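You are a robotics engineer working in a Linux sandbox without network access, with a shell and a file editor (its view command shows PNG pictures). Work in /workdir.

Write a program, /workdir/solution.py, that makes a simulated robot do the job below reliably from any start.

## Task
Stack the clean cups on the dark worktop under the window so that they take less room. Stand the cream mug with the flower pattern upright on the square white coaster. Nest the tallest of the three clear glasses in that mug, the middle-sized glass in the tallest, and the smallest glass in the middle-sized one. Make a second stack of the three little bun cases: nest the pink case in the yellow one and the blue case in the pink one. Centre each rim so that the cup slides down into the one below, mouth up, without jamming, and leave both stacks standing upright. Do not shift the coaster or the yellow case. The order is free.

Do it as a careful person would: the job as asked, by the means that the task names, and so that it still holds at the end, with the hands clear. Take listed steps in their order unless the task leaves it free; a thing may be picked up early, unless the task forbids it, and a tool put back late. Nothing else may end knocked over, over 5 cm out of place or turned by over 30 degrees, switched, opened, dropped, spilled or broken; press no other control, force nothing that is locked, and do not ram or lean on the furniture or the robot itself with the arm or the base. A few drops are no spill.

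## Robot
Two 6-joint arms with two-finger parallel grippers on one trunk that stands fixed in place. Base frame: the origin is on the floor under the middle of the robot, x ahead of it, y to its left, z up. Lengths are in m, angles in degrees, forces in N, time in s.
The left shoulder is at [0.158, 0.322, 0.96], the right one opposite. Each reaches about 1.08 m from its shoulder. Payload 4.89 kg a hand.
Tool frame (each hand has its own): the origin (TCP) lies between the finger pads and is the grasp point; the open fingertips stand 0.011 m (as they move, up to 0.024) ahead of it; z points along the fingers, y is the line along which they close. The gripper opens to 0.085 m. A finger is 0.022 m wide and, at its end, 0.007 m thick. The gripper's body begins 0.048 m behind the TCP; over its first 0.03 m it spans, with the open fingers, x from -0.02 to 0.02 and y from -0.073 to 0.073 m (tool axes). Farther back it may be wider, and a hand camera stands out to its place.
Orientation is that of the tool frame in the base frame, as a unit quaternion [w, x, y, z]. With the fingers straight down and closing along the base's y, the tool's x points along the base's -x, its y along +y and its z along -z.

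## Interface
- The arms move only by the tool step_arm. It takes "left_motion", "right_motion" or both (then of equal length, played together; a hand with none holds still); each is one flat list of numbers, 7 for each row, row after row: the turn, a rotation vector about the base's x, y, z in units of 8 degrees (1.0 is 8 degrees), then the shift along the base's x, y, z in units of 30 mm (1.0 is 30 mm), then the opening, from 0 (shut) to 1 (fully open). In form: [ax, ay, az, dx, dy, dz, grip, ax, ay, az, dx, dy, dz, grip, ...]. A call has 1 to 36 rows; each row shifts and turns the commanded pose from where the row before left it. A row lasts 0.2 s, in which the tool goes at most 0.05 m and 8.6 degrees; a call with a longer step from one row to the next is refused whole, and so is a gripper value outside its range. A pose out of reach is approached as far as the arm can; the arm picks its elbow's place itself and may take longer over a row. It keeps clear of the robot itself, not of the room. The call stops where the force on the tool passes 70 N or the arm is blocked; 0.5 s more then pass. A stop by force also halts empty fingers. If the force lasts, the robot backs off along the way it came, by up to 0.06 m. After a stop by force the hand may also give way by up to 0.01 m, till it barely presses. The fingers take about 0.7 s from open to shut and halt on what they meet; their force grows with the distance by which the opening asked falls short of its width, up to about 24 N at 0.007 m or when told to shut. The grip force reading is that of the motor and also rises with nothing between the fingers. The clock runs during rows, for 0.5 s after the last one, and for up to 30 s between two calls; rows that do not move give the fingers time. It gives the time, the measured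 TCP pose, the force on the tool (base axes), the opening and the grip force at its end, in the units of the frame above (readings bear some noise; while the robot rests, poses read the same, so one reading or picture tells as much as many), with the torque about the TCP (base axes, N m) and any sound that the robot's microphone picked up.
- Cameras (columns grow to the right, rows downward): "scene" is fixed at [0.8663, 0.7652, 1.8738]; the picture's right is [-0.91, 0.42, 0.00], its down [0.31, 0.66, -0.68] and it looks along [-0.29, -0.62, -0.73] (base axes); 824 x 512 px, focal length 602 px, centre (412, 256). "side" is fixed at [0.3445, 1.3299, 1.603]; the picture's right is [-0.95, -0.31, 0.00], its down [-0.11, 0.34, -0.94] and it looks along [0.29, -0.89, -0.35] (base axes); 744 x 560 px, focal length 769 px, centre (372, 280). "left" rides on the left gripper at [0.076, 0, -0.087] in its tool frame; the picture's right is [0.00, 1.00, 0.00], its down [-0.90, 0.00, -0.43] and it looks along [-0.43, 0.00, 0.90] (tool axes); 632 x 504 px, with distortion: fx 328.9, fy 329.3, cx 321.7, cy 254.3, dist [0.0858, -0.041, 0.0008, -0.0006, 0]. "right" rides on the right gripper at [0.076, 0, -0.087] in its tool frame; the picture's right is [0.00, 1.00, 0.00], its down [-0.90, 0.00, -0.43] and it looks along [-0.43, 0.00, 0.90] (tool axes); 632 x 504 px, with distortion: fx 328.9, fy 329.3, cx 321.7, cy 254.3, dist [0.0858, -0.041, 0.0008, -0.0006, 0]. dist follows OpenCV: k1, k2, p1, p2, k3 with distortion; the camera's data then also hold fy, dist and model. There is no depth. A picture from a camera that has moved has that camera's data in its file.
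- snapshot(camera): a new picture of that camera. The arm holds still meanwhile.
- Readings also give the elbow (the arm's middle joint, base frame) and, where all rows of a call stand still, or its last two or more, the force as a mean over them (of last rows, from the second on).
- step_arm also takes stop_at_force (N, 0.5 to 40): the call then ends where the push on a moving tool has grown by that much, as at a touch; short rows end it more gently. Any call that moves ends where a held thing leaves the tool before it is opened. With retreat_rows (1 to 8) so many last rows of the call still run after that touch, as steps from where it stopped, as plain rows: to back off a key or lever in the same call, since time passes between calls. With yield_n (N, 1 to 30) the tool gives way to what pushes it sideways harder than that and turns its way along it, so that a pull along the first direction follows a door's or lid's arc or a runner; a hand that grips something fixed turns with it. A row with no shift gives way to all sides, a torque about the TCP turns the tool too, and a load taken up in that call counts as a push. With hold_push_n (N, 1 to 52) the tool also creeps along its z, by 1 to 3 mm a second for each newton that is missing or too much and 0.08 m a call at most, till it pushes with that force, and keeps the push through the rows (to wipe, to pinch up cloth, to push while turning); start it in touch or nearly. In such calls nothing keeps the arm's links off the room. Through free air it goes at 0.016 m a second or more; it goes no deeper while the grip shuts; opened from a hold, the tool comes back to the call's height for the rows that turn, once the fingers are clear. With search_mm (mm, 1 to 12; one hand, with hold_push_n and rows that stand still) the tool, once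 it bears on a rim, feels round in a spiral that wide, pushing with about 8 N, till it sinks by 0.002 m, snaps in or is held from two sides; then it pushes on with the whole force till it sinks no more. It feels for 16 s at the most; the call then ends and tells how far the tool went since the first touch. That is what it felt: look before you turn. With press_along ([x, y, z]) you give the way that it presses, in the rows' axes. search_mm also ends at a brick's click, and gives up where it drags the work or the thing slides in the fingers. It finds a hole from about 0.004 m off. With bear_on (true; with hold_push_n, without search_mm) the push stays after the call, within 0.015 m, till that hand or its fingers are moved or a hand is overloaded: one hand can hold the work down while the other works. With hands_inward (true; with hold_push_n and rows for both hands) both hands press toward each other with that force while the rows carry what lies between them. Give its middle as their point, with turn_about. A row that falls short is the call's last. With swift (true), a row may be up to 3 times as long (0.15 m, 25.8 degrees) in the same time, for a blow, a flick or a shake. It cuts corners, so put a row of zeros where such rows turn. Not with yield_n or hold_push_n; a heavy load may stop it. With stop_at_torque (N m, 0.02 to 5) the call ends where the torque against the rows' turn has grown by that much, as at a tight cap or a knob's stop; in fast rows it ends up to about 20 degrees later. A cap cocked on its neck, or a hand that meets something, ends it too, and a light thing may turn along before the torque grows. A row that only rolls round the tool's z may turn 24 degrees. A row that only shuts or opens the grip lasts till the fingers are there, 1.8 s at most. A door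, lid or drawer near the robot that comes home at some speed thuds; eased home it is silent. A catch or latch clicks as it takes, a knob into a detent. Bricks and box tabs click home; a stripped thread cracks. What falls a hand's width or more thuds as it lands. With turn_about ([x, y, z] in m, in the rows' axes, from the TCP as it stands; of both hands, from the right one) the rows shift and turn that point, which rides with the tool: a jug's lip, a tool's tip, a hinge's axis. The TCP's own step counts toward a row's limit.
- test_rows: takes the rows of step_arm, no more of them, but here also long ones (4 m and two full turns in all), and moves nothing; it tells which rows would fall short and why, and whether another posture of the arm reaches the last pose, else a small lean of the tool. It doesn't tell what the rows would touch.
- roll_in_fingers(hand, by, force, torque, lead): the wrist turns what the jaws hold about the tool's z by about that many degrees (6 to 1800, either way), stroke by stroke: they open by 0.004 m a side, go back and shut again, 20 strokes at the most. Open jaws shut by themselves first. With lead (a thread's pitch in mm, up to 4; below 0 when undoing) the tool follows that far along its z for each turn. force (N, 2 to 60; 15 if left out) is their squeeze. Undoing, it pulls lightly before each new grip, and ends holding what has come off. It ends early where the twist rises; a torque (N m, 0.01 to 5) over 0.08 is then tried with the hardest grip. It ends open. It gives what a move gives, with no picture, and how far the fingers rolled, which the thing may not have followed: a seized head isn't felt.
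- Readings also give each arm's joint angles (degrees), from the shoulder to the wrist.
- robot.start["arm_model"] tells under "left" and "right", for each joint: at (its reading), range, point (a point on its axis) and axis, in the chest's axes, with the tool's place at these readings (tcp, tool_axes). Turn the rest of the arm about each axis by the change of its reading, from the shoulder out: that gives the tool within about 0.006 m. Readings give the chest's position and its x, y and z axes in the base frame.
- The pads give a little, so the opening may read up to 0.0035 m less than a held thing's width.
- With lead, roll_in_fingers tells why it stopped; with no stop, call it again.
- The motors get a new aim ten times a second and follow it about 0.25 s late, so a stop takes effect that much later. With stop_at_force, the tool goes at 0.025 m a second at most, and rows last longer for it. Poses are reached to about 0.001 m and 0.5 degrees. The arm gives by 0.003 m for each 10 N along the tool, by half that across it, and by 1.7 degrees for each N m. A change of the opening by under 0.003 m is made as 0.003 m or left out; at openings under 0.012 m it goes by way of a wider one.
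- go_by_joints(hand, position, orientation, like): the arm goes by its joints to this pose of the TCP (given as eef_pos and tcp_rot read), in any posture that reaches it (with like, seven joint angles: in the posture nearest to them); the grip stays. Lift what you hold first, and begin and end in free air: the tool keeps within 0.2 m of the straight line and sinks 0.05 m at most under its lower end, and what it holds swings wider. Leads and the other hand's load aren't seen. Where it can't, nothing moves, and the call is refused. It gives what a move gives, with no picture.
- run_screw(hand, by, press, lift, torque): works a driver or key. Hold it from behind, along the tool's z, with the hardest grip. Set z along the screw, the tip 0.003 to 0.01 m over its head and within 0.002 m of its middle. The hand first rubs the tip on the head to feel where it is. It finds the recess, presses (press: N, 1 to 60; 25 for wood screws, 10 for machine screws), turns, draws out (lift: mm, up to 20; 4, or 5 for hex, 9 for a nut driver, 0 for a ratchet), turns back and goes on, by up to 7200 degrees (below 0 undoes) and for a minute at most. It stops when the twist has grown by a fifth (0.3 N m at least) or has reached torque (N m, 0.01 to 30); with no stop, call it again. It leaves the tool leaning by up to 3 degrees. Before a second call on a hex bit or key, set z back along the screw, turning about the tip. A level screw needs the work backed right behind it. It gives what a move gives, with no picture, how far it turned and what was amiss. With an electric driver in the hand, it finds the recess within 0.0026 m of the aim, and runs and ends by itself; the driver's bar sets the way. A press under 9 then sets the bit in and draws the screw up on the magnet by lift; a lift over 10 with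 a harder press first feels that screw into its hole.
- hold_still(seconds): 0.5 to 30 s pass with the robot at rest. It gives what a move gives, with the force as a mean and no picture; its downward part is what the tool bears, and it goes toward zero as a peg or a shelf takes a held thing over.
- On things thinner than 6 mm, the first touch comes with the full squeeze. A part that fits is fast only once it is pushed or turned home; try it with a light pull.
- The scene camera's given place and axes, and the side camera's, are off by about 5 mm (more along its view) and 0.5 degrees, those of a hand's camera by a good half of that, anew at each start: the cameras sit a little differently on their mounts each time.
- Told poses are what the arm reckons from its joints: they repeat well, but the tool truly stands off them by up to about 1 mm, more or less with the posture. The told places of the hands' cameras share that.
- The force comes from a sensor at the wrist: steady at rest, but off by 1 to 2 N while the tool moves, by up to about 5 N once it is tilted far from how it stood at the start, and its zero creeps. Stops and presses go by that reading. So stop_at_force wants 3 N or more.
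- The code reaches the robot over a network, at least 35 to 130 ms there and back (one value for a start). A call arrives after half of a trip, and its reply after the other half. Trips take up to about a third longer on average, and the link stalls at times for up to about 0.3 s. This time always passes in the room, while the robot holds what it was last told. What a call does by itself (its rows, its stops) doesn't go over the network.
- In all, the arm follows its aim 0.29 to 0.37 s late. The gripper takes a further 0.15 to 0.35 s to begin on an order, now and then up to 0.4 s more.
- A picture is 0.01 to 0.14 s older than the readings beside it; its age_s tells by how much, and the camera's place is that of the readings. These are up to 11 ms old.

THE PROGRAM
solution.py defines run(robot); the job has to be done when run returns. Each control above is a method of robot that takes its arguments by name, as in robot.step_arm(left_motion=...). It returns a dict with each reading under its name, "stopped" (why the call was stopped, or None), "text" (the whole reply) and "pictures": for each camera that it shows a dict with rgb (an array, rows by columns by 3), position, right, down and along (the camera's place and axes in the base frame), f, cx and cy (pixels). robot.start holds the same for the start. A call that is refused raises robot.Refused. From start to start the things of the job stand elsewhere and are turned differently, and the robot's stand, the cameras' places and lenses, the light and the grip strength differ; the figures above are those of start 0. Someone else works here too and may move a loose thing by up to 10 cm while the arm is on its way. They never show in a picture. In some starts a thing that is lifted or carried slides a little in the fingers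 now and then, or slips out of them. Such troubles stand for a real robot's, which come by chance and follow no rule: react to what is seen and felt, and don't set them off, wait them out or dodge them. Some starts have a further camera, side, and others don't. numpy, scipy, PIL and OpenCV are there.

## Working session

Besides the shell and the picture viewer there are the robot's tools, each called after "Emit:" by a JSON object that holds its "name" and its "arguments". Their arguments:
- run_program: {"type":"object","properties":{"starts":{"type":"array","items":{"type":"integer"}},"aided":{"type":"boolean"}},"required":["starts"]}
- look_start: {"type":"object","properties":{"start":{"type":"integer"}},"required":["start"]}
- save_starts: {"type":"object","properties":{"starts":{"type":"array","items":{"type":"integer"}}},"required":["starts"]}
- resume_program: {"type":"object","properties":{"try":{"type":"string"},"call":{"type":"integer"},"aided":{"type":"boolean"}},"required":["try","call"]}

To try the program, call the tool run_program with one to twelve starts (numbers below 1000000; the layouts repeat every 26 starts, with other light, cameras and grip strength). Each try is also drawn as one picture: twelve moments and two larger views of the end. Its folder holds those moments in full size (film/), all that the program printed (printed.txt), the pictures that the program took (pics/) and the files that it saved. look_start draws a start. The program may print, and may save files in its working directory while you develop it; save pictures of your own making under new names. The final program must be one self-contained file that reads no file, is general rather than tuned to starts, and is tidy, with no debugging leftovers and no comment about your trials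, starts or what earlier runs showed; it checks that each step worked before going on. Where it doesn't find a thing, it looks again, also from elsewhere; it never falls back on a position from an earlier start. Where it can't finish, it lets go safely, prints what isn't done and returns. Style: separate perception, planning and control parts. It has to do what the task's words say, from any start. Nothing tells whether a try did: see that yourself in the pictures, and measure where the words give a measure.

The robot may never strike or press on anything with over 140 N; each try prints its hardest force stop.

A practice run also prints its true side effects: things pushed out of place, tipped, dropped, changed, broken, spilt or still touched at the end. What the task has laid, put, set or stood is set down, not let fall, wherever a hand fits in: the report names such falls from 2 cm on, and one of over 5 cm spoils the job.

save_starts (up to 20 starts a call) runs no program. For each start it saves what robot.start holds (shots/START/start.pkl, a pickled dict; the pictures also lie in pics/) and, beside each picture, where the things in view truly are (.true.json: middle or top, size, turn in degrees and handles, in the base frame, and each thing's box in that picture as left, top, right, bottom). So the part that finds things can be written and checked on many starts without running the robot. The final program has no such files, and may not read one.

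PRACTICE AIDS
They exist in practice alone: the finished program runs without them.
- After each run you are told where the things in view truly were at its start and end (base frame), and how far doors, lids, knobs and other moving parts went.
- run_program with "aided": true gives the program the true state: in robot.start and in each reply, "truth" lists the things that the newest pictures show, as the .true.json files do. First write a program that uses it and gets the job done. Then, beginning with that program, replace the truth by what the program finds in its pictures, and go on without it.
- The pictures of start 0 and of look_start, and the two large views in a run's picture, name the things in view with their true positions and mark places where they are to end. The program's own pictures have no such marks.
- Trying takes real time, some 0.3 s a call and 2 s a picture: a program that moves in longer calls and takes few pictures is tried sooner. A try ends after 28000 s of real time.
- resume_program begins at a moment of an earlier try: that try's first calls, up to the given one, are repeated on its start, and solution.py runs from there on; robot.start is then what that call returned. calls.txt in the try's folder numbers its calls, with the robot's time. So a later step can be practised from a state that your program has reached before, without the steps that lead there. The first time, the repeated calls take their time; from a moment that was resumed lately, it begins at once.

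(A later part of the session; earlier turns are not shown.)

```bash
cd /workdir; wc -l src/*.py solution.py; cat dev/build.sh; ls runs | tail -30
```

```text
    39 src/10_head.py
   181 src/20_model.py
   352 src/30_see.py
   410 src/40_plan.py
    94 src/50_control.py
   394 src/60_job.py
  1536 solution.py
  3006 total
cd /workdir; cat src/*.py > solution.py; [ "$1" = dev ] && cat dev/hooks.py >> solution.py; python -c "import ast;ast.parse(open('solution.py').read())"; wc -l solution.py
010_start39
010_start41
010_start42
011_start28
012_start28
013_start15
013_start19
013_start2
013_start23
013_start3
013_start5
014_start28
015_start15
015_start19
015_start2
015_start28
015_start3
015_start5
016_start40
016_start43
016_start44
016_start45
016_start46
016_start47
016_start48
016_start49
016_start50
016_start51
016_start52
016_start53
```

```bash
cd /workdir; cat src/10_head.py src/20_model.py src/30_see.py
```

```text
"""Nest the glasses in the mug on the coaster, and the bun cases in one another.

The hands work tilted forward with the camera on top, so that the camera looks
straight down into the cup between the fingers.  The glass stack is built from
the inside out, which keeps the last slide of each glass short, and is then
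stood on the coaster as a whole.

Parts: the model of things and room, perception, planning, control, the job.
Lengths are in metres and angles in degrees, all in the robot's base frame.
"""
from dataclasses import dataclass

import cv2
import numpy as np
from scipy import ndimage, optimize
from scipy.spatial.transform import Rotation, Slerp

UP = np.array([0.0, 0.0, 1.0])


def unit(vectors):
    return vectors / np.linalg.norm(vectors, axis=-1, keepdims=True)


def bearing(angle):
    """Level unit vectors at the given angles from the x axis."""
    angle = np.radians(angle)
    return np.stack([np.cos(angle), np.sin(angle), np.zeros_like(angle)], -1)


def at_height(xy, z):
    return np.array([xy[0], xy[1], z], float)


def gap(a, b):
    """Level distance between two points."""
    return float(np.hypot(a[0] - b[0], a[1] - b[1]))


# ======================================================================
# Model: the things and the room
# ======================================================================

WORKTOP = 0.910


@dataclass(frozen=True)
class Shape:
    kind: str
    height: float
    width: float        # across the rim, as the fingers meet it
    seat: float = 0.0   # from its foot up to the foot of what stands in or on it
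    rim: float = 0.0    # radius of the circle that its rim draws in a picture
    depths: tuple = ()  # how far below the rim the fingers may reach, best first

    def seated_level(self, support):
        """The height of its rim in or on the support, or else on the worktop."""
        return self.height + (WORKTOP if support is None else support.foot + support.shape.seat)


BUN_CASE = Shape("case", 0.031, 0.0680, 0.013, 0.0335, (0.010,))
SHAPES = {  # the easiest to tell from the others come first
    "yellow case": BUN_CASE,
    "pink case": BUN_CASE,
    "blue case": BUN_CASE,
    "coaster": Shape("coaster", 0.005, 0.0950, 0.005),
    "mug": Shape("mug", 0.098, 0.0796, 0.006, 0.0398, (0.020, 0.010)),
    "tall glass": Shape("glass", 0.100, 0.0676, 0.009, 0.0318, (0.014,)),
    "middle glass": Shape("glass", 0.080, 0.0556, 0.009, 0.0257, (0.007,)),
    "small glass": Shape("glass", 0.070, 0.0497, 0.009, 0.0227, (0.014,)),
}
HANDLE_SPOKES = (0.050, 0.068)  # where the mug's handle is, from the mug's axis
HANDLE_RADIUS = 0.011
HANDLE_SPAN = (0.022, 0.086)    # its lowest and highest point over the mug's foot

# The kitchen, measured from the middle of the fruit bowl.
FRUIT_BOWL = Shape("bowl", 0.065, 0.230, rim=0.115)
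FREE_WORKTOP = ((-0.425, -0.48), (0.14, 0.53))
KITCHEN_POSTS = (  # x, y, radius, top
    (0.000, 0.000, 0.118, 0.978),   # fruit bowl
    (0.000, 0.000, 0.100, 1.020),   # fruit
    (0.097, 0.166, 0.080, 0.980),   # small bowl
    (0.095, -0.243, 0.095, 1.100),  # toaster
    (0.060, -0.354, 0.095, 1.100),
)
KITCHEN_BOXES = (  # lowest and highest corner
    ((-0.43, -0.75, 0.000), (0.20, 1.50, WORKTOP)),  # worktop
    ((-0.34, -0.70, WORKTOP), (0.00, -0.49, 1.150)),  # bread bin
    ((-0.39, -0.70, 1.303), (0.09, -0.35, 1.600)),   # microwave
    ((-0.37, -0.70, 1.275), (0.00, -0.36, 1.310)),   # its brackets
    ((-0.35, -0.40, 1.330), (-0.22, -0.31, 1.560)),  # its dial and handle
)
UNSEEN_WORKTOP = ((0.55, -1.0, 0.0), (1.5, 1.5, 1.03))  # kept out of until the bowl is found


class Thing:
    """A thing of the job and where it is believed to be."""

    def __init__(self, name):
        self.name = name
        self.shape = SHAPES[name]
        self.xy = None
        self.yaw = 0.0       # of the mug's handle or the coaster's edges
        self.support = None  # what it stands in or on, if not the bare worktop
        self.load = None     # what stands in or on it

    @property
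    def level(self):
        return self.shape.seated_level(self.support)

    @property
    def foot(self):
        return self.level - self.shape.height

    @property
    def mouth(self):
        """The middle of its rim."""
        return at_height(self.xy, self.level)

    @property
    def stack(self):
        """Itself and all that it carries."""
        return [self] + (self.load.stack if self.load else [])

    @property
    def root(self):
        """The member of its stack that stands on the worktop."""
        return self.support.root if self.support else self

    @property
    def face(self):
        """The member of its stack whose rim stands for the stack, seen from above."""
        covered = self.load is not None and self.shape.kind in ("case", "coaster")
        return self.load.face if covered else self

    def put(self, xy, support=None):
        if self.support is not None:
            self.support.load = None
        self.support = support
        if support is not None:
            support.load = self
        for thing in self.stack:
            thing.xy = None if xy is None else np.array(xy[:2], float)

    def posts(self):
        """Upright cylinders (x, y, radius, top) that enclose it, the body first."""
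        radius = self.shape.width * (0.65 if self.shape.kind == "coaster" else 0.5)
        posts = [(*self.xy, radius, self.level)]
        if self.shape.kind == "mug":
            posts += [(*(self.xy + spoke * bearing(self.yaw)[:2]), HANDLE_RADIUS,
                       self.foot + HANDLE_SPAN[1]) for spoke in HANDLE_SPOKES]
        return posts


class World:
    """All that is known of the worktop."""

    def __init__(self):
        self.things = {name: Thing(name) for name in SHAPES}
        self.bowl = None

    def __getitem__(self, name):
        return self.things[name]

    @property
    def standing(self):
        """The things that stand on the bare worktop."""
        return [thing for thing in self.things.values() if thing.support is None]

    def fixed_posts(self):
        return [(x + self.bowl[0], y + self.bowl[1], radius, top) for x, y, radius, top in KITCHEN_POSTS]

    def obstacles(self, without=(), open_to=()):
        """The room less some things, and less the bodies of those that are worked on."""
        if self.bowl is None:
            return Obstacles(np.zeros((0, 4)), np.array([UNSEEN_WORKTOP]))
        posts = self.fixed_posts()
        for thing in self.things.values():
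            if thing.xy is not None and thing not in without:
                posts += thing.posts()[1 if thing in open_to else 0:]
        return Obstacles(np.array(posts), np.array(KITCHEN_BOXES) + at_height(self.bowl, 0))

    def room_for(self, thing, spots):
        """The level distance that would be left round a thing at each of these spots."""
        reach = max(gap((x, y), thing.xy) + radius for x, y, radius, _ in thing.posts())
        posts = self.obstacles(without=thing.stack).posts
        return (np.linalg.norm(spots[:, None] - posts[:, :2], axis=-1) - posts[:, 2]).min(1) - reach

    def is_perched(self, cup):
        """Whether the cup may stand askew, with part of its foot on the coaster."""
        coaster = self["coaster"]
        if coaster.xy is None:
            return False
        offset = bearing(coaster.yaw + np.array([0.0, 90.0]))[:, :2] @ (cup.xy - coaster.xy)
        return np.linalg.norm(np.maximum(np.abs(offset) - coaster.shape.width / 2, 0)) < 0.65 * cup.shape.width

    def on_worktop(self, xy, margin):
        low, high = np.array(FREE_WORKTOP) + self.bowl
        return np.all((xy >= low + margin) & (xy <= high - margin), axis=-1)


@dataclass
class Obstacles:
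    posts: np.ndarray
    boxes: np.ndarray

    def clearance(self, balls):
        """The least distance from sets of balls (..., n, [x, y, z, radius])."""
        balls = balls.astype(np.float32)
        x, y, z, radius = np.moveaxis(balls, -1, 0)
        least = np.full(x.shape, np.inf, np.float32)
        for px, py, size, top in self.posts.tolist():
            aside = np.maximum(np.sqrt((x - px) ** 2 + (y - py) ** 2) - size, 0)
            least = np.minimum(least, aside ** 2 + np.maximum(z - top, 0) ** 2)
        for low, high in self.boxes.tolist():
            least = np.minimum(least, sum((v - np.clip(v, a, b)) ** 2
                                          for v, a, b in zip((x, y, z), low, high)))
        return (np.sqrt(least) - radius).min(-1)


# ======================================================================
# Perception: outlines in pictures that are redrawn as seen from above
# ======================================================================

SURVEY_AREA = ((0.52, -0.68), (1.38, 0.52))
CASE_HUES = {"yellow case": 48.0, "pink case": 346.0, "blue case": 194.0}
FAINT = 0.02         # contrast below this hardly counts as an edge
LEAST_MATCH = {"bowl": 0.17, "coaster": 0.18, "mug": 0.27, "glass": 0.30, "case": 0.22, "imprint": 0.22}
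HINT_MATCH = 0.17    # in a survey, worth a closer look
SURE_MATCH = 0.36
IN_MUG_MATCH = 0.62  # the empty mug's inner edge looks a little like a glass
PAD_FACE = ((0.0444, 0.0496), (-0.0250, 0.0095))  # y and z span of a finger's upper face


class View:
    """A hand camera's picture, with the tool's pose and opening at the time."""

    def __init__(self, hand, picture, tool_position, tool_axes, opening, mount_error):
        self.hand = hand
        self.rgb = picture["rgb"].astype(np.float32)
        self.axes = np.array([picture["right"], picture["down"], picture["along"]]).T
        self.told_position = np.array(picture["position"])
        self.focal = np.array([picture["f"], picture.get("fy", picture["f"])])
        self.centre = np.array([picture["cx"], picture["cy"]])
        self.distortion = picture.get("dist", np.zeros(5))
        self.tool_position, self.tool_axes, self.opening = tool_position, tool_axes, opening
        self.correct(mount_error)

    def correct(self, mount_error):
        """Allow for the camera sitting so far off its told place, in tool axes."""
        self.position = self.told_position + self.tool_axes @ mount_error
        self.open_to_room = np.ones(self.rgb.shape[:2], np.uint8)
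        for part in finger_parts(self.opening):
            self.cover(self.from_tool(part))

    def cover(self, corners):
        """Disregard what lies behind the body with these corners."""
        cv2.fillConvexPoly(self.open_to_room, cv2.convexHull(self.project(corners).astype(np.int32)), 0)

    def from_tool(self, points):
        return self.tool_position + points @ self.tool_axes.T

    def project(self, points):
        local = (points - self.position) @ self.axes
        x, y = (np.clip(local[..., i] / np.maximum(local[..., 2], 1e-3), -1.3, 1.3) for i in (0, 1))
        k1, k2, p1, p2, k3 = self.distortion
        r2 = x * x + y * y
        gain = 1 + r2 * (k1 + r2 * (k2 + r2 * k3))
        bent = np.stack([x * gain + 2 * p1 * x * y + p2 * (r2 + 2 * x * x),
                         y * gain + 2 * p2 * x * y + p1 * (r2 + 2 * y * y)], -1)
        return (bent * self.focal + self.centre).astype(np.float32)

    def seeming(self, point, level):
        """Where on a level a point seems to lie."""
        sight = point - self.position
        return self.position + sight * (self.position[2] - level) / max(-sight[2], 0.05)

    def sample(self, points):
        """The colours at a grid of points, and which of them are in sight."""
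        pixels = self.project(points)
        return (cv2.remap(self.rgb, pixels, None, cv2.INTER_LINEAR, borderMode=cv2.BORDER_REPLICATE),
                cv2.remap(self.open_to_room, pixels, None, cv2.INTER_NEAREST))

    def sees(self, points, posts):
        """Which points lie in the picture, and neither behind the fingers nor behind a post."""
        seen = self.sample(points[None])[1][0] > 0
        sight = (self.position - points) / (self.position[2] - points[:, 2:])
        for x, y, radius, top in posts:
            climbs = np.linspace(0, 1, 12)[:, None, None] * (top - points[:, 2:])
            passing = np.linalg.norm((points + climbs * sight)[..., :2] - [x, y], axis=-1).min(0)
            seen &= (passing > radius + 0.004) | (top < points[:, 2])
        return seen


def finger_parts(opening):
    """Corners, in tool axes, of the pads and links that hide the room from the camera."""
    tip, side = fingertip(opening), opening / 2
    pad = [(x, side + y, tip - back) for x in (-0.012, 0.012)
           for y, back in ((-0.001, -0.001), (0.009, -0.001), (-0.001, 0.04), (0.018, 0.04))]
    link = [(x, y, z) for x in (-0.014, 0.020)
            for y, z in ((side - 0.002, tip - 0.04), (side + 0.022, tip - 0.034), (0.075, -0.06), (0.02, -0.06))]
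    return [np.array(part) * [1, sign, 1] for part in (pad, link) for sign in (-1, 1)]


def find_mount_error(views):
    """Where a camera really sits, from the lit upper faces of its open fingers."""
    (inner, outer), (rear, tip) = PAD_FACE
    rims = [((y, z), (way, 0)) for z in np.linspace(rear, tip, 18)[1:-1] for y, way in ((inner, 1), (outer, -1))]
    rims += [((y, rear), (0, 1)) for y in np.linspace(inner, outer, 12)[1:-1]]
    edge = np.array([(PAD_HALF_WIDTH, sign * y, z) for (y, z), _ in rims for sign in (-1, 1)])
    inward = np.array([(0.0, sign * y, z) for _, (y, z) in rims for sign in (-1, 1)])

    def contrast(errors, reach):
        total = 0.0
        for view in views:
            for sign in (1, -1):
                points = view.from_tool(edge + sign * reach * inward - errors[:, None])
                total = total + sign * view.sample(points)[0].mean((1, 2))
        return total

    error = np.zeros(3)
    for step, count in ((0.0008, 12), (0.0003, 4), (0.0001, 4)):
        offsets = step * np.arange(-count, count + 1)
        errors = error + np.stack(np.meshgrid(offsets, offsets, offsets), -1).reshape(-1, 3)
        error = errors[np.argmax(contrast(errors, max(step, 0.0004)))]
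    return error


def tone_of(rgb, name):
    """Lightness or, for a bun case, how purely each colour is the case's own."""
    if name not in CASE_HUES:
        return np.log(rgb.mean(-1) + 25.0)
    angles = np.radians(CASE_HUES[name] - np.array([0, 120, 240], np.float32))
    purity = rgb @ np.cos(angles) - 1.2 * np.abs(rgb @ np.sin(angles))
    return np.maximum(purity, 0) / (rgb.max(-1) + 25.0)


def marks_of(rgb, tone, name, step):
    """Near 1 on the colour of a bun case, or on the coaster's blue and yellow specks."""
    if name in CASE_HUES:
        return tone / 0.2
    if name == "coaster":
        blueness = (rgb[..., 2] - rgb[..., 0]) / (rgb.max(-1) + 25.0)
        return np.minimum(np.abs(band_pass(blueness, 0.002 / step)), 0.05) / 0.010
    return np.ones_like(tone)


def band_pass(image, size):
    return cv2.GaussianBlur(image, (0, 0), size) - cv2.GaussianBlur(image, (0, 0), 2.6 * size)


class Chart:
    """What some views show on one level, laid over each other on a grid of places.

    It holds a relief for each camera: near 1 on the side of an edge that has
    the stronger tone, and near -1 on the other side or on a dark line.
    """

    def __init__(self, views, name, low, high, level, step):
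        self.step = step
        self.places = np.stack(np.meshgrid(np.arange(low[0], high[0], step),
                                           np.arange(low[1], high[1], step), indexing="ij"), -1)
        points = np.dstack([self.places, np.full(self.places.shape[:2], level)]).astype(np.float32)
        reliefs, marks, count = {}, 0.0, 1e-6
        for view in views:
            rgb, seen = view.sample(points)
            tone = tone_of(rgb, name)
            contrast = band_pass(tone, 1.0)
            reliefs[view.hand] = reliefs.get(view.hand, 0.0) + seen * contrast / np.hypot(contrast, FAINT)
            marks = marks + seen * marks_of(rgb, tone, name, step)
            count = count + seen.astype(np.float32)
        self.reliefs = [relief / (count + (0.3 if len(views) > 1 else 0.0)) for relief in reliefs.values()]
        self.likeness = 1.0
        if name in CASE_HUES or name == "coaster":
            self.likeness = np.minimum(cv2.GaussianBlur(marks / count, (0, 0), 0.014 / step), 1.0)

    @classmethod
    def around(cls, views, name, centre, radius, step):
        return cls(views, name, centre - radius, centre + radius, centre[2], step)

    def near(self, xy, radius):
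        return np.hypot(self.places[..., 0] - xy[0], self.places[..., 1] - xy[1]) < radius

    def match(self, outline):
        """For each place, how well the reliefs fit an outline (x, y, weight) centred there."""
        half = int(np.abs(outline[:, :2]).max() / self.step) + 2
        size = 2 * half + 1
        cells = outline[:, :2] / self.step + half
        corner = np.floor(cells).astype(int)
        kernel = np.zeros(size * size)
        for offset in np.ndindex(2, 2):
            share = np.prod(1 - np.abs(cells - corner - offset), -1)
            kernel += np.bincount((corner + offset) @ [size, 1], share * outline[:, 2], size * size)
        kernel = (kernel / np.abs(kernel).sum()).reshape(size, size).astype(np.float32)
        scores = [cv2.filter2D(relief, -1, kernel, borderType=cv2.BORDER_CONSTANT) for relief in self.reliefs]
        if len(scores) > 1:  # two cameras may disagree by a few millimetres
            slack = cv2.getStructuringElement(cv2.MORPH_ELLIPSE, (5, 5))
            scores = [cv2.GaussianBlur(cv2.dilate(score, slack), (0, 0), 0.7) for score in scores]
        return self.likeness * sum(scores)

    def best(self, outlines, allowed):
        """Which of some outlines fits best, where among the allowed places, and how well."""
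        tops = []
        for outline in outlines:
            scores = self.match(outline)
            cell = np.unravel_index(np.argmax(np.where(allowed, scores, -1)), scores.shape)
            tops.append((float(scores[cell]), self.places[cell] + self.step * summit(scores, cell)))
        index = int(np.argmax([score for score, _ in tops]))
        return index, tops[index][1], tops[index][0]


def summit(scores, cell):
    """Where, within half a cell, the parabolas through a cell and its neighbours peak."""
    patch = np.pad(scores, 1, "edge")[cell[0]:cell[0] + 3, cell[1]:cell[1] + 3]
    before, here, after = np.stack([patch[:, 1], patch[1]], -1)
    return np.clip((after - before) / np.maximum(2 * (2 * here - before - after), 1e-6), -0.5, 0.5)


def circle(radius, weight):
    return radius * bearing(np.arange(0.0, 360.0, 1.0)) + weight * UP


def square(width, weight):
    normals = np.repeat(np.arange(0.0, 360.0, 90.0), 90)
    along = np.tile(np.linspace(-0.5, 0.5, 90), 4)[:, None]
    return width * (bearing(normals) / 2 + along * bearing(normals + 90)) + weight * UP


def turned(outline, yaw):
    return Rotation.from_euler("z", yaw, degrees=True).apply(outline)


def outline_of(shape, step):
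    """The light and dark lines by which a thing is known from above."""
    side = 1.5 * step
    if shape.kind == "coaster":
        return np.vstack([square(shape.width - 2 * side, 1.0), square(shape.width + 2 * side, -1.0)])
    if shape.kind == "glass":
        lines = ((shape.rim, -1.0), (shape.rim - 2.2 * side, 0.4), (shape.rim + 2.2 * side, 0.4))
    else:
        lines = ((shape.rim - side, 1.0), (shape.rim + side, -1.0))
    return np.vstack([circle(*line) for line in lines])


@dataclass
class Sighting:
    xy: np.ndarray
    score: float
    yaw: float = 0.0
    mouth: np.ndarray = None  # the middle of the rim, with its height judged by its size


def find_bowl(views):
    """The middle of the fruit bowl, the landmark of the kitchen, or None."""
    chart = Chart(views, "bowl", *SURVEY_AREA, WORKTOP + FRUIT_BOWL.height, 0.002)
    _, xy, score = chart.best([outline_of(FRUIT_BOWL, chart.step)], True)
    return xy if score >= LEAST_MATCH["bowl"] else None


def find_handle(views, mug, xy):
    """The direction in which the mug's handle points."""
    chart = Chart.around(views, mug.name, at_height(xy, mug.foot + 0.080), 0.090, 0.00125)
    bar = np.array([(spoke, sign * aside, weight) for spoke in np.linspace(0.046, 0.072, 22)
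                    for aside, weight in ((0.004, 1.0), (0.008, -1.0)) for sign in (-1, 1)])
    yaws = np.arange(0.0, 360.0, 4.0)
    return yaws[chart.best([turned(bar, yaw) for yaw in yaws], chart.near(xy, 0.0015))[0]]


def search(views, world):
    """Find all that stands on the worktop; gives the sightings, by thing."""
    sightings = {}
    low, high = np.array(FREE_WORKTOP) + world.bowl + [[-0.05], [0.05]]
    for thing in world.standing:
        face = thing.face
        flat = face.shape.kind == "coaster"
        chart = Chart(views, face.name, low, high, face.level, 0.00125)
        allowed = world.on_worktop(chart.places, 0.035 if flat else 0.008)
        for x, y, radius, _ in world.fixed_posts():
            allowed &= ~chart.near((x, y), radius)
        for other, sighting in sightings.items():
            if "coaster" not in (thing.name, other.name) and sighting.score >= LEAST_MATCH[other.shape.kind]:
                allowed &= ~chart.near(sighting.xy, 0.42 * (thing.shape.width + other.shape.width))
        yaws = np.arange(0.0, 90.0, 3.0) if flat else [0.0]
        index, xy, score = chart.best([turned(outline_of(face.shape, chart.step), yaw) for yaw in yaws], allowed)
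        if score >= HINT_MATCH:
            yaw = find_handle(views, face, xy) if face.shape.kind == "mug" else yaws[index]
            sightings[thing] = Sighting(xy, score, yaw)
    return sightings


def fit(view, thing, mouth, reach, outline, poses):
    """The best fit of an outline near a place, among some turns and sizes."""
    chart = Chart.around([view], thing.name, mouth, reach + 0.75 * thing.shape.width, fine_step(thing))
    outlines = [turned(outline * [size, size, 1], yaw) for yaw, size in poses]
    index, xy, score = chart.best(outlines, chart.near(mouth, reach))
    yaw, size = poses[index]
    return Sighting(xy, score, yaw, view.position + (at_height(xy, mouth[2]) - view.position) / size)


def fine_step(thing):
    return 0.0008 if thing.shape.kind == "coaster" else 0.0005


def locate(view, thing, mouth, reach=0.015):
    """Measure from close by a thing that should have its rim about here, or give None."""
    if thing.shape.kind == "coaster":
        poses = [(thing.yaw + turn, 1.0) for turn in np.arange(-4.5, 4.6, 1.5)]
    elif thing.shape.kind == "case":
        poses = [(0.0, size) for size in np.linspace(0.92, 1.08, 17)]
    else:
        poses = [(0.0, size) for size in np.linspace(0.98, 1.03, 6)]
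    seen = fit(view, thing, mouth, reach, outline_of(thing.shape, fine_step(thing)), poses)
    return seen if seen.score >= LEAST_MATCH[thing.shape.kind] else None


def imprint(view, cup):
    """The lines along a cup's rim just as this view shows them, as an outline."""
    chart = Chart.around([view], cup.name, cup.mouth, 0.6 * cup.shape.width, fine_step(cup))
    band = chart.near(cup.xy, 0.57 * cup.shape.width) & ~chart.near(cup.xy, 0.3 * cup.shape.width)
    band &= np.abs(chart.reliefs[0]) > 0.5
    return np.column_stack([chart.places[band] - cup.xy, chart.reliefs[0][band] ** 3])


def track(view, cup, mouth, outline, turn):
    """Find a held cup again by its imprint, after the hand has turned so far; or give None."""
    still = fit(view, cup, mouth, 0.0015, outline, [(turn, 1.0)])
    moved = fit(view, cup, mouth, 0.014, outline, [(turn, size) for size in np.arange(0.84, 1.015, 0.01)])
    seen = moved if moved.score > still.score + 0.09 else still
    return seen if seen.score >= LEAST_MATCH["imprint"] else None


def is_seated(view, cup, support, xy):
    """Whether the cup stands centred at this place, and at the right depth in its support."""
    mouth = at_height(xy, cup.shape.seated_level(support))
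    seen = locate(view, cup, mouth)
    least = IN_MUG_MATCH if support is not None and support.shape.kind == "mug" else SURE_MATCH
    slack = 0.009 if cup.shape.kind == "mug" else 0.014
    return (seen is not None and seen.score >= least
            and gap(seen.xy, mouth) < slack and abs(seen.mouth[2] - mouth[2]) < 0.010)


def is_lined(view, glass):
    """Whether another rim runs just inside this glass's own."""
    radii = np.arange(0.74, 0.89, 0.0155) * glass.shape.rim
    rgb, _ = view.sample(glass.mouth + radii[:, None, None] * bearing(np.arange(0.0, 360.0, 2.0)))
    tone = cv2.blur(tone_of(rgb, glass.name), (5, 1))
    return np.median(np.abs(tone[2:] - tone[:-2]).max(0)) > 0.07


def is_missing(view, thing, posts):
    """Whether much of a thing's known place is in sight, and the thing is not there."""
    outline = turned(outline_of(thing.shape, 0.001), thing.yaw)
    in_sight = view.sees(thing.mouth + outline * [1, 1, 0], posts)
    if in_sight.mean() < 0.45:
        return False
    chart = Chart.around([view], thing.name, thing.mouth, 0.01 + 0.75 * thing.shape.width, 0.001)
    chart.likeness = 1.0
    return chart.best([outline[in_sight]], chart.near(thing.xy, 0.007))[2] < LEAST_MATCH[thing.shape.kind]


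def is_astray(view, thing, posts):
    """Whether a thing shows a little way off its known place, where no post stands."""
    chart = Chart.around([view], thing.name, thing.mouth, 0.11 + 0.75 * thing.shape.width, 0.001)
    allowed = chart.near(thing.xy, 0.11)
    for x, y, radius, top in posts:
        allowed &= ~chart.near((x, y), radius)
        for height in np.linspace(WORKTOP, top, 4):
            allowed &= ~chart.near(view.seeming((x, y, height), thing.level), 0.5 * radius)
    outline = outline_of(thing.shape, chart.step)
    yaws = np.arange(0.0, 90.0, 3.0) if thing.shape.kind == "coaster" else [0.0]
    _, xy, score = chart.best([turned(outline, yaw) for yaw in yaws], allowed | chart.near(thing.xy, 0.010))
    return score >= SURE_MATCH and gap(xy, thing.xy) > 0.020
```

```bash
cd /workdir; cat src/40_plan.py src/50_control.py
```

```text
# ======================================================================
# Planning: reach, clearance and the choice of grips and paths
# ======================================================================

FULL_OPENING = 0.085
PAD_HALF_WIDTH = 0.011
CASE_SQUEEZE = 0.052     # holds a bun case with little more than a newton
HOVER = 0.045            # how far over a grip or a release the hand looks down
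LEAST_CLEARANCE = 0.004
GOOD_CLEARANCE = 0.020
FIXED = ("coaster", "yellow case")
TILTS = (45, 38, 52, 30, 58)
SWINGS = np.arange(-56.0, 57.0, 4.0)  # headings tried, from the line to the shoulder
BOWS = (0.0, 0.04, -0.04, 0.08, -0.08, 0.13, -0.13)  # how far a carry may bend aside


def tool_axes(heading, tilt):
    """The tool leaning forward from straight down, jaws level, camera on top."""
    ahead, tilt = bearing(np.asarray(heading, float)), np.radians(tilt)
    x = np.cos(tilt) * ahead + np.sin(tilt) * UP
    z = np.sin(tilt) * ahead - np.cos(tilt) * UP
    return np.stack([x, np.cross(z, x), z], -1)


def fingertip(opening):
    """How far the fingertips stand ahead of the TCP; they swing out as they shut."""
    link, spread = 0.05715, 0.0376
    swing = spread - (FULL_OPENING - opening) / 2
    return 0.011 + np.sqrt(link ** 2 - swing ** 2) - np.sqrt(link ** 2 - spread ** 2)


def lowest_corner(opening):
    """The point midway between the pads' lowest corners, in tool axes."""
    return np.array([-PAD_HALF_WIDTH, 0.0, fingertip(opening)])


def hand_balls(opening):
    """Balls (x, y, z, radius) in tool axes that enclose the hand."""
    tip, side = fingertip(opening), opening / 2
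    balls = []
    for sign in (-1, 1):
        for x in (-1, 1):
            balls += [(0.008 * x, sign * (side + 0.0035), tip - back, 0.0045)
                      for back in (0.003, 0.013, 0.023, 0.033)]
            balls += [(0.008 * x, sign * (side + 0.014), tip - 0.042, 0.010)]
            balls += [(0.008 * x, sign * y, z, 0.014)
                      for y in (0.010, 0.035, 0.060) for z in (-0.060, -0.085)]
        balls += [(-0.050, 0.010 * sign, z, 0.016) for z in (-0.096, -0.120)]
    balls += [(0.0, 0.0, z, 0.046) for z in (-0.115, -0.150, -0.185)]
    balls += [(0.082, 0.0, -0.100, 0.026)]
    return np.array(balls)


def cup_balls(cup, mouths, yaws):
    """Balls that enclose the foot of a carried cup, and a mug's handle."""
    shape, size = cup.shape, 0.005
    spokes = bearing(np.arange(0.0, 360.0, 22.5)) * (shape.width / 2 - size)
    points = mouths[..., None, :] + spokes + (size - shape.height) * UP
    balls = [np.concatenate([points, np.full(points.shape[:-1] + (1,), size)], -1)]
    if shape.kind == "mug":
        for spoke in HANDLE_SPOKES:
            for z in np.linspace(HANDLE_SPAN[0] + HANDLE_RADIUS, HANDLE_SPAN[1] - HANDLE_RADIUS, 3):
                point = mouths + spoke * bearing(yaws) + (z - shape.height) * UP
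                size = np.full(point.shape[:-1] + (1,), HANDLE_RADIUS)
                balls.append(np.concatenate([point, size], -1)[..., None, :])
    return np.concatenate(balls, -2)


class Kinematics:
    """One arm with its elbow up; all methods take arrays of poses."""

    UPPER_ARM, FOREARM, SIDE_STEP, WRIST, TOOL = 0.425, 0.392, 0.134, 0.100, 0.242
    LEAST_BEND = 14.0

    def __init__(self, start, hand):
        model = start["arm_model"][hand]
        self.hand = hand
        self.side = 1.0 if hand == "right" else -1.0
        self.base = np.array(start["chest position"]) + model["point"][0]
        self.limits = np.array(model["range"]) + [1.0, -1.0]
        self.limits[2] = 0.0
        self.limits[3, 0] = self.LEAST_BEND

    def heading_to(self, xy):
        return np.degrees(np.arctan2(xy[1] - self.base[1], xy[0] - self.base[0]))

    def lookout(self, x, outward, z, tilt, inward):
        """A tool pose so far out on the arm's own side, and turned so far toward the other."""
        return np.array([x, -self.side * outward, z]), tool_axes(self.side * inward, tilt)

    def inverse(self, position, axes):
        """Joint angles for tool poses, and whether these lie within the limits."""
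        y, z = axes[..., 1], axes[..., 2]
        wrist = position - self.TOOL * z - self.base
        span = np.maximum(np.hypot(wrist[..., 0], wrist[..., 1]), self.SIDE_STEP)
        pan = np.arctan2(wrist[..., 1], wrist[..., 0]) - self.side * np.arcsin(self.SIDE_STEP / span)
        ahead = bearing(np.degrees(pan))
        left = np.cross(UP, ahead)
        link = unit(np.cross(z, left))
        knuckle = wrist - self.WRIST * link
        out, up = (knuckle * ahead).sum(-1), knuckle[..., 2]
        a, b = self.UPPER_ARM, self.FOREARM
        bend = np.arccos(np.clip((out ** 2 + up ** 2 - a * a - b * b) / (2 * a * b), -1, 1))
        lean = np.arctan2(out, up) - np.arctan2(b * np.sin(bend), a + b * np.cos(bend))
        pitch = np.arctan2(link[..., 2], (link * ahead).sum(-1))
        splay = np.arccos(self.side * (z * left).sum(-1))
        level = np.cross(link, z)
        roll = np.arctan2((np.cross(level, y) * z).sum(-1), (level * y).sum(-1))
        joints = np.degrees(np.stack([self.side * pan, lean, 0 * pan, bend, lean + bend + pitch,
                                      splay, self.side * roll], -1))
        return joints, np.all((joints >= self.limits[:, 0]) & (joints <= self.limits[:, 1]), -1)

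    def forward(self, joints):
        """Tool position and axes, and balls that enclose the forearm and the wrist."""
        pan, lean, _, bend, pitch, splay, roll = np.radians(np.moveaxis(joints, -1, 0))[..., None]
        ahead = bearing(np.degrees(self.side * pan[..., 0]))
        left = np.cross(UP, ahead)
        inward = self.side * left
        elbow = self.base + self.UPPER_ARM * (np.sin(lean) * ahead + np.cos(lean) * UP)
        knuckle = elbow + self.FOREARM * (np.sin(lean + bend) * ahead + np.cos(lean + bend) * UP)
        link = np.cos(pitch - lean - bend) * ahead + np.sin(pitch - lean - bend) * UP
        z = np.sin(splay) * np.cross(left, link) + np.cos(splay) * inward
        level = np.cross(link, z)
        y = np.cos(roll) * level + self.side * np.sin(roll) * np.cross(z, level)
        bend_point = knuckle + self.SIDE_STEP * inward
        wrist = bend_point + self.WRIST * link
        points = [knuckle + step * inward for step in (-0.015, 0.030, 0.080)]
        points += [knuckle + share * (elbow - knuckle) for share in (0.12, 0.25, 0.5)]
        points += [bend_point + step * link for step in (-0.020, 0.040)]
        points += [wrist + step * z for step in (-0.020, 0.020)]
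        points = np.stack(points, -2)
        balls = np.concatenate([points, np.full(points.shape[:-1] + (1,), 0.048)], -1)
        return wrist + self.TOOL * z, np.stack([np.cross(y, z), y, z], -1), balls

    def clearance(self, joints, opening, obstacles):
        position, axes, arm = self.forward(joints)
        local = hand_balls(opening)
        points = position[..., None, :] + local[:, :3] @ np.swapaxes(axes, -1, -2)
        radii = np.broadcast_to(local[:, 3:], points.shape[:-1] + (1,))
        return obstacles.clearance(np.concatenate([np.concatenate([points, radii], -1), arm], -2))

    def assess(self, position, axes, opening, obstacles):
        """Joint angles and clearance of tool poses; -1 where they are out of reach."""
        axes = np.broadcast_to(axes, position.shape + (3,))
        joints, reached = self.inverse(position, axes)
        return joints, np.where(reached, self.clearance(joints, opening, obstacles), -1.0)


@dataclass
class Grip:
    """How a hand holds a cup: across the rim, between the pads' lowest corners."""
    shape: Shape
    tilt: float
    depth: float

    def __post_init__(self):
        slope = np.tan(np.radians(self.tilt))
        ahead = self.depth * (1 / slope - slope) / 4
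        self.mouth = lowest_corner(self.closed) + [ahead, 0, self.depth] @ tool_axes(0, self.tilt)

    @property
    def closed(self):
        """The opening while the cup is held; a bun case gives a little."""
        return CASE_SQUEEZE if self.shape.kind == "case" else self.shape.width

    @property
    def squeeze(self):
        """The opening to ask for."""
        return self.closed - (0.0 if self.shape.kind == "case" else 0.008)

    @property
    def wide(self):
        return min(self.shape.width + 0.014, FULL_OPENING)

    @property
    def sag(self):
        """The extra height that lets the cup clear things even if it slides in the fingers."""
        return max(self.depth - 0.010, 0.0)

    def entry(self, support):
        """The height of the rim while the cup's foot passes just over the support."""
        return (WORKTOP if support is None else support.level + self.sag) + self.shape.height + 0.013

    def pose(self, mouth, heading):
        """The tool pose that has the middle of the cup's rim at the given point."""
        axes = tool_axes(heading, self.tilt)
        return mouth - axes @ self.mouth, axes

    def lowest(self, support):
        """The height of the rim once the cup is seated or the fingers meet the rim below."""
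        seated = self.shape.seated_level(support)
        return seated if support is None else max(seated, support.level + self.depth)


@dataclass
class Transfer:
    """Take the cup and set it in or on the support, or else down at a free spot."""
    cup: Thing
    support: Thing
    spot: np.ndarray
    arm: Kinematics
    grip: Grip
    pick_heading: float
    place_heading: float
    cost: float

    @property
    def goal(self):
        return self.spot if self.support is None else self.support.xy


def crowding(clearance):
    """The cost of little clearance."""
    cost = 8.0 * (np.maximum(GOOD_CLEARANCE - clearance, 0) / GOOD_CLEARANCE) ** 2
    return np.where(clearance < LEAST_CLEARANCE, np.inf, cost)


class Planner:
    def __init__(self, world, arms):
        self.world = world
        self.arms = arms

    def stances(self, arm, grip, xy, heights, obstacles):
        """For each heading over a place: its cost, and which way the wrist is rolled."""
        headings = arm.heading_to(xy) + SWINGS
        mouths = np.array([at_height(xy, z) for z in heights])[:, None]
        joints, clearance = arm.assess(*grip.pose(mouths, headings), grip.wide, obstacles)
        stretch = np.maximum(40.0 - joints[..., 3].min(0), 0) / 18.0
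        roll = np.sign(joints[..., 6])
        cost = crowding(clearance.min(0)) + stretch ** 2 + (SWINGS / 35.0) ** 2 + 0.7 * (roll[0] < 0)
        cost += ((grip.tilt - 44) / 14) ** 2
        steady = np.all((roll == roll[0]) & (np.abs(joints[..., 6]) < arm.limits[6, 1] - 4), 0)
        return headings, np.where(steady, cost, np.inf), roll[0]

    def transfer(self, cup, support=None, spot=None):
        """The best way for either arm to move the cup, or None."""
        goal = spot if support is None else support.xy
        at_pick = self.world.obstacles(open_to=cup.stack)
        at_place = self.world.obstacles(without=cup.stack, open_to=[support])
        options = []
        for arm in self.arms:
            for tilt in TILTS:
                for rank, depth in enumerate(cup.shape.depths):
                    grip = Grip(cup.shape, tilt, depth)
                    rim, lowest = cup.mouth[2], grip.lowest(support)
                    picks, pick_cost, pick_roll = self.stances(
                        arm, grip, cup.xy, (rim, rim + HOVER), at_pick)
                    if not np.isfinite(pick_cost).any():
                        continue
                    places, place_cost, place_roll = self.stances(
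                        arm, grip, goal, (lowest, lowest + HOVER, grip.entry(support)), at_place)
                    cost = pick_cost[:, None] + place_cost + 1.5 * rank
                    cost[pick_roll[:, None] != place_roll] = np.inf
                    yaws = cup.yaw + places - picks[:, None]
                    cost += self.handle_cost(cup, at_height(goal, lowest), yaws, at_place)
                    for index in np.argsort(cost, axis=None)[:3]:
                        i, j = np.unravel_index(index, cost.shape)
                        if np.isfinite(cost[i, j]):
                            options.append(Transfer(cup, support, spot, arm, grip,
                                                    picks[i], places[j], cost[i, j]))
        options.sort(key=lambda option: option.cost)
        return next((o for o in options[:10] if self.carry(o, cup.mouth, o.pick_heading)), None)

    def viewpoint(self, cup, support, spot=None):
        """A plan that only brings the empty hand over where the cup may be, or None."""
        goal = spot if support is None else support.xy
        obstacles = self.world.obstacles(without=cup.stack, open_to=[support])
        options = []
        for arm in self.arms:
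            for tilt in TILTS:
                grip = Grip(cup.shape, tilt, cup.shape.depths[0])
                headings, cost, _ = self.stances(arm, grip, goal, [grip.lowest(support) + HOVER], obstacles)
                heading = headings[np.argmin(cost)]
                if np.isfinite(cost.min()):
                    options.append(Transfer(cup, support, spot, arm, grip, heading, heading, cost.min()))
        return min(options, key=lambda option: option.cost, default=None)

    def detour(self, cup, support):
        """A move of either cup to a free spot, after which the one can go into the other."""
        low, high = np.array(FREE_WORKTOP) + self.world.bowl
        spots = np.mgrid[low[0] + 0.07:high[0]:0.04, low[1] + 0.07:high[1] - 0.06:0.04].reshape(2, -1).T
        for moved in (cup, support):
            if moved.root.name in FIXED or moved.support is not None:
                continue
            home, room = moved.xy, self.world.room_for(moved, spots)
            way = sum(np.linalg.norm(spots - thing.xy, axis=1) for thing in (cup, support))
            order = np.argsort(way + np.abs(spots[:, 1]) + 0.5 * spots[:, 0])
            for spot in spots[order[room[order] > 0.040]][:12]:
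                first = self.transfer(moved, spot=spot)
                moved.put(spot)
                second = first and self.transfer(cup, support)
                moved.put(home)
                if second:
                    return first
        return None

    @staticmethod
    def handle_cost(cup, mouth, yaws, obstacles):
        if cup.shape.kind != "mug":
            return 0.0
        balls = cup_balls(cup, np.broadcast_to(mouth, yaws.shape + (3,)), yaws)
        return crowding(obstacles.clearance(balls[..., -6:, :]) + 0.004)

    def carry(self, plan, start, heading):
        """Waypoints (rim's middle, heading) to just over the goal, or None."""
        paths = [self.skim(plan, start, heading, bow) for bow in BOWS]
        return min(filter(None, paths), key=lambda path: self.exposure(plan.cup, path), default=None)

    def exposure(self, cup, path):
        """How long the cup travels high up, over other things or near the worktop's edge."""
        mouths = np.array([mouth for mouth, _ in path])
        drop = mouths[:, 2] - cup.shape.height - WORKTOP
        drop += 0.06 * (self.world.room_for(cup, mouths[:, :2]) < 0)
        drop += 0.12 * ~self.world.on_worktop(mouths[:, :2], 0.04)
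        return drop[1:] @ np.linalg.norm(np.diff(mouths[:, :2], axis=0), axis=1)

    def skim(self, plan, start, heading, bow):
        """Waypoints along a track that bends aside so far, no higher than need be; or None."""
        cup, grip, way = plan.cup, plan.grip, plan.goal - start[:2]
        obstacles = self.world.obstacles(without=cup.stack)
        shares = np.linspace(0, 1, int(np.hypot(gap(start, plan.goal), 3 * bow) / 0.015) + 2)
        aside = bearing(np.degrees(np.arctan2(way[0], -way[1])))[:2]
        track = start[:2] + np.outer(shares, way) + np.outer(bow * np.sin(np.pi * shares), aside)
        headings = heading + shares * (plan.place_heading - heading)
        heights = grip.entry(plan.support) + 0.012 * np.arange(-9, 11)
        heights = heights[heights >= WORKTOP + cup.shape.height + 0.012]
        mouths = np.zeros((len(heights), len(track), 3))
        mouths[..., :2], mouths[..., 2] = track, heights[:, None]
        _, for_arm = plan.arm.assess(*grip.pose(mouths, headings), grip.closed, obstacles)
        yaws = np.broadcast_to(cup.yaw + headings - plan.pick_heading, mouths.shape[:-1])
        obstacles.posts[:, 3] += grip.sag
        for_cup = obstacles.clearance(cup_balls(cup, mouths, yaws))
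        for margin in (0.012, LEAST_CLEARANCE):
            free = (np.minimum(for_arm, for_cup) >= margin) & (heights[:, None] >= start[2] - 0.006)
            level, path = 0, []
            for step in range(len(track) - 1):
                levels = level + np.flatnonzero(free[level:, step] & free[level:, step + 1])
                if not levels.size:
                    break
                level = levels[0]
                path += [(mouths[level, k], headings[k]) for k in (step, step + 1)]
            else:
                return path
        return None

    def last_stop(self, plan, path):
        """How many waypoints lead to the last low one where the cup could well be set down."""
        cup, grip = plan.cup, plan.grip
        mouths, headings = (np.array(column) for column in zip(*path))
        standing = mouths * [1, 1, 0] + (WORKTOP + cup.shape.height) * UP
        obstacles = self.world.obstacles(without=cup.stack)
        _, clearance = plan.arm.assess(*grip.pose(standing, headings), grip.wide, obstacles)
        easy = ((mouths[:, 2] <= mouths[0, 2]) & (clearance > 0.008)
                & (self.world.room_for(cup, mouths[:, :2]) > 0.025)
                & self.world.on_worktop(mouths[:, :2], 0.035)
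                & (np.linalg.norm(mouths[:, :2] - cup.xy, axis=1) > 0.03))
        return int(np.flatnonzero(easy)[-1]) + 1 if easy.any() else 0

    def twist(self, plan, grip, mouth, angle):
        """The turn by this angle, either way, for which the hand has more room."""
        angles = np.array([angle, -angle])
        obstacles = self.world.obstacles(without=[plan.cup, plan.support])
        joints, clearance = plan.arm.assess(*grip.pose(mouth, plan.place_heading + angles), grip.wide, obstacles)
        rolled = np.sign(joints[:, 6]) != np.sign(plan.arm.inverse(*grip.pose(mouth, plan.place_heading))[0][6])
        return angles[np.argmax(np.minimum(clearance, GOOD_CLEARANCE) + 1e-5 * joints[:, 3] - rolled)]

    def travel(self, arm, joints, opening, position, axes):
        """Joint angles, closely spaced, that take the empty hand to a pose, or None."""
        obstacles = self.world.obstacles()
        goal, reached = arm.inverse(position, axes)
        if not reached:
            return None
        routes = [[joints, goal]]
        for height, back in ((1.09, 0.0), (1.13, 0.08), (1.16, 0.2)):
            leave, arrive = (self.raised(arm, q, height, back) for q in (joints, goal))
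            routes.append([joints, leave, arrive, goal])
        best, most = None, LEAST_CLEARANCE
        for route in routes:
            path = joint_path(arm, route)
            clearance = arm.clearance(path, opening, obstacles)
            if clearance.min() >= min(0.035, clearance[0] - 0.001, clearance[-1] - 0.001):
                return path
            if clearance[1:].min() > most:
                best, most = path, clearance[1:].min()
        return best

    @staticmethod
    def raised(arm, joints, height, back):
        """The same pose lifted clear of the cups, drawn in as far as the reach demands."""
        position, axes, _ = arm.forward(joints)
        inward = -bearing(arm.heading_to(position))
        points = at_height(position, max(position[2], height)) + np.arange(back, 0.3, 0.02)[:, None] * inward
        found, _ = arm.inverse(points, np.broadcast_to(axes, (len(points), 3, 3)))
        lifted = found[np.argmax(found[:, 3] > 25.0)]
        lifted[6] = joints[6]
        return lifted


def joint_path(arm, route):
    """Joint angles along a route, so close together that each step fits in a row."""
    path = [route[0]]
    for start, end in zip(route, route[1:]):
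        position, axes, _ = arm.forward(np.linspace(start, end, 13))
        shift = np.linalg.norm(np.diff(position, axis=0), axis=1).max()
        turn = np.degrees(Rotation.from_matrix(axes[1:] @ np.swapaxes(axes[:-1], 1, 2)).magnitude()).max()
        steps = int(np.ceil(12 * max(shift / 0.030, turn / 7.5) - 0.05))
        path += list(np.linspace(start, end, steps + 1)[1:])
    return np.array(path if len(path) > 1 else [route[0], route[-1]])


# ======================================================================
# Control: moving one arm
# ======================================================================

class Setback(Exception):
    """A step did not go as planned; the job looks again and plans anew."""


class Slide(Setback):
    """The cup has shifted in the fingers; it is set down and taken anew."""


class Arm:
    ROW_SHIFT, ROW_TURN, MOST_ROWS = 0.030, 8.0, 36

    def __init__(self, robot, hand):
        self.robot = robot
        self.hand = hand
        self.kinematics = Kinematics(robot.start, hand)
        self.opening = FULL_OPENING
        self.mount_error = None
        self.read(robot.start)

    def read(self, reply):
        w, x, y, z = reply[f"{self.hand}_tcp_rot"]
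        self.axes = Rotation.from_quat([x, y, z, w]).as_matrix()
        self.position = np.array(reply[f"{self.hand}_eef_pos"], float)
        self.joints = np.array(reply[f"{self.hand}_joint angles"], float)
        self.force = np.array(reply[f"{self.hand}_contact_force"], float)
        self.width = reply[f"{self.hand}_gripper_width"]

    @property
    def heading(self):
        return np.degrees(np.arctan2(self.axes[0, 1], -self.axes[1, 1]))

    def play(self, positions, axes, rest=1, touch=None):
        """Go through poses, a row each; with touch, tell whether that force ended it."""
        positions = np.concatenate([[self.position], positions])
        axes = np.concatenate([[self.axes], axes])
        turns = Rotation.from_matrix(axes[1:] @ np.swapaxes(axes[:-1], 1, 2)).as_rotvec(degrees=True)
        steps = np.hstack([turns / self.ROW_TURN, np.diff(positions, axis=0) / self.ROW_SHIFT])
        steps = np.vstack([steps, np.zeros((rest, 6))])
        rows = np.hstack([steps, np.full((len(steps), 1), min(self.opening / FULL_OPENING, 1.0))])
        options = {} if touch is None else {"stop_at_force": touch}
        for first in range(0, len(rows), self.MOST_ROWS):
            motion = {f"{self.hand}_motion": rows[first:first + self.MOST_ROWS].ravel().tolist()}
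            try:
                reply = self.robot.step_arm(**motion, **options)
            except self.robot.Refused as refusal:
                raise Setback(f"a move of the {self.hand} arm was refused ({refusal})") from refusal
            self.read(reply)
            if reply["stopped"]:
                if touch is not None and "force" in reply["stopped"]:
                    return True
                raise Setback(reply["stopped"].split(";")[0])
        return False

    def follow(self, joints):
        positions, axes, _ = self.kinematics.forward(joints[1:])
        self.play(positions, axes)

    def glide(self, poses, pace=0.020, **options):
        """Go straight from pose to pose at so many metres a row, easing in and out."""
        positions = np.array([self.position] + [pose[0] for pose in poses])
        turns = Rotation.from_matrix([self.axes] + [pose[1] for pose in poses])
        lengths = np.maximum(np.linalg.norm(np.diff(positions, axis=0), axis=1) / pace,
                             np.degrees((turns[1:] * turns[:-1].inv()).magnitude()) / 4.0)
        times = np.concatenate([[0.0], np.cumsum(lengths + 1e-6)])
        speeds = np.ones(int(times[-1]) + 2)
        speeds[[0, -1]] = 0.5
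        ticks = np.minimum(np.cumsum(speeds) / speeds.sum() * times[-1], times[-1])
        points = np.stack([np.interp(ticks, times, column) for column in positions.T], -1)
        return self.play(points, Slerp(times, turns)(ticks).as_matrix(), **options)

    def shift(self, step, **options):
        return self.glide([(self.position + step, self.axes)], **options)

    def set_opening(self, opening):
        self.opening = opening
        self.play([self.position], [self.axes], rest=3)

    def look(self):
        picture = self.robot.snapshot(camera=self.hand)["pictures"][self.hand]
        error = np.zeros(3) if self.mount_error is None else self.mount_error
        return View(self.hand, picture, self.position, self.axes, self.width, error)

    def calibrate(self, views):
        """Learn from the first pictures where the camera sits, and correct them."""
        if self.mount_error is None:
            self.mount_error = find_mount_error(views)
            for view in views:
                view.correct(self.mount_error)
```

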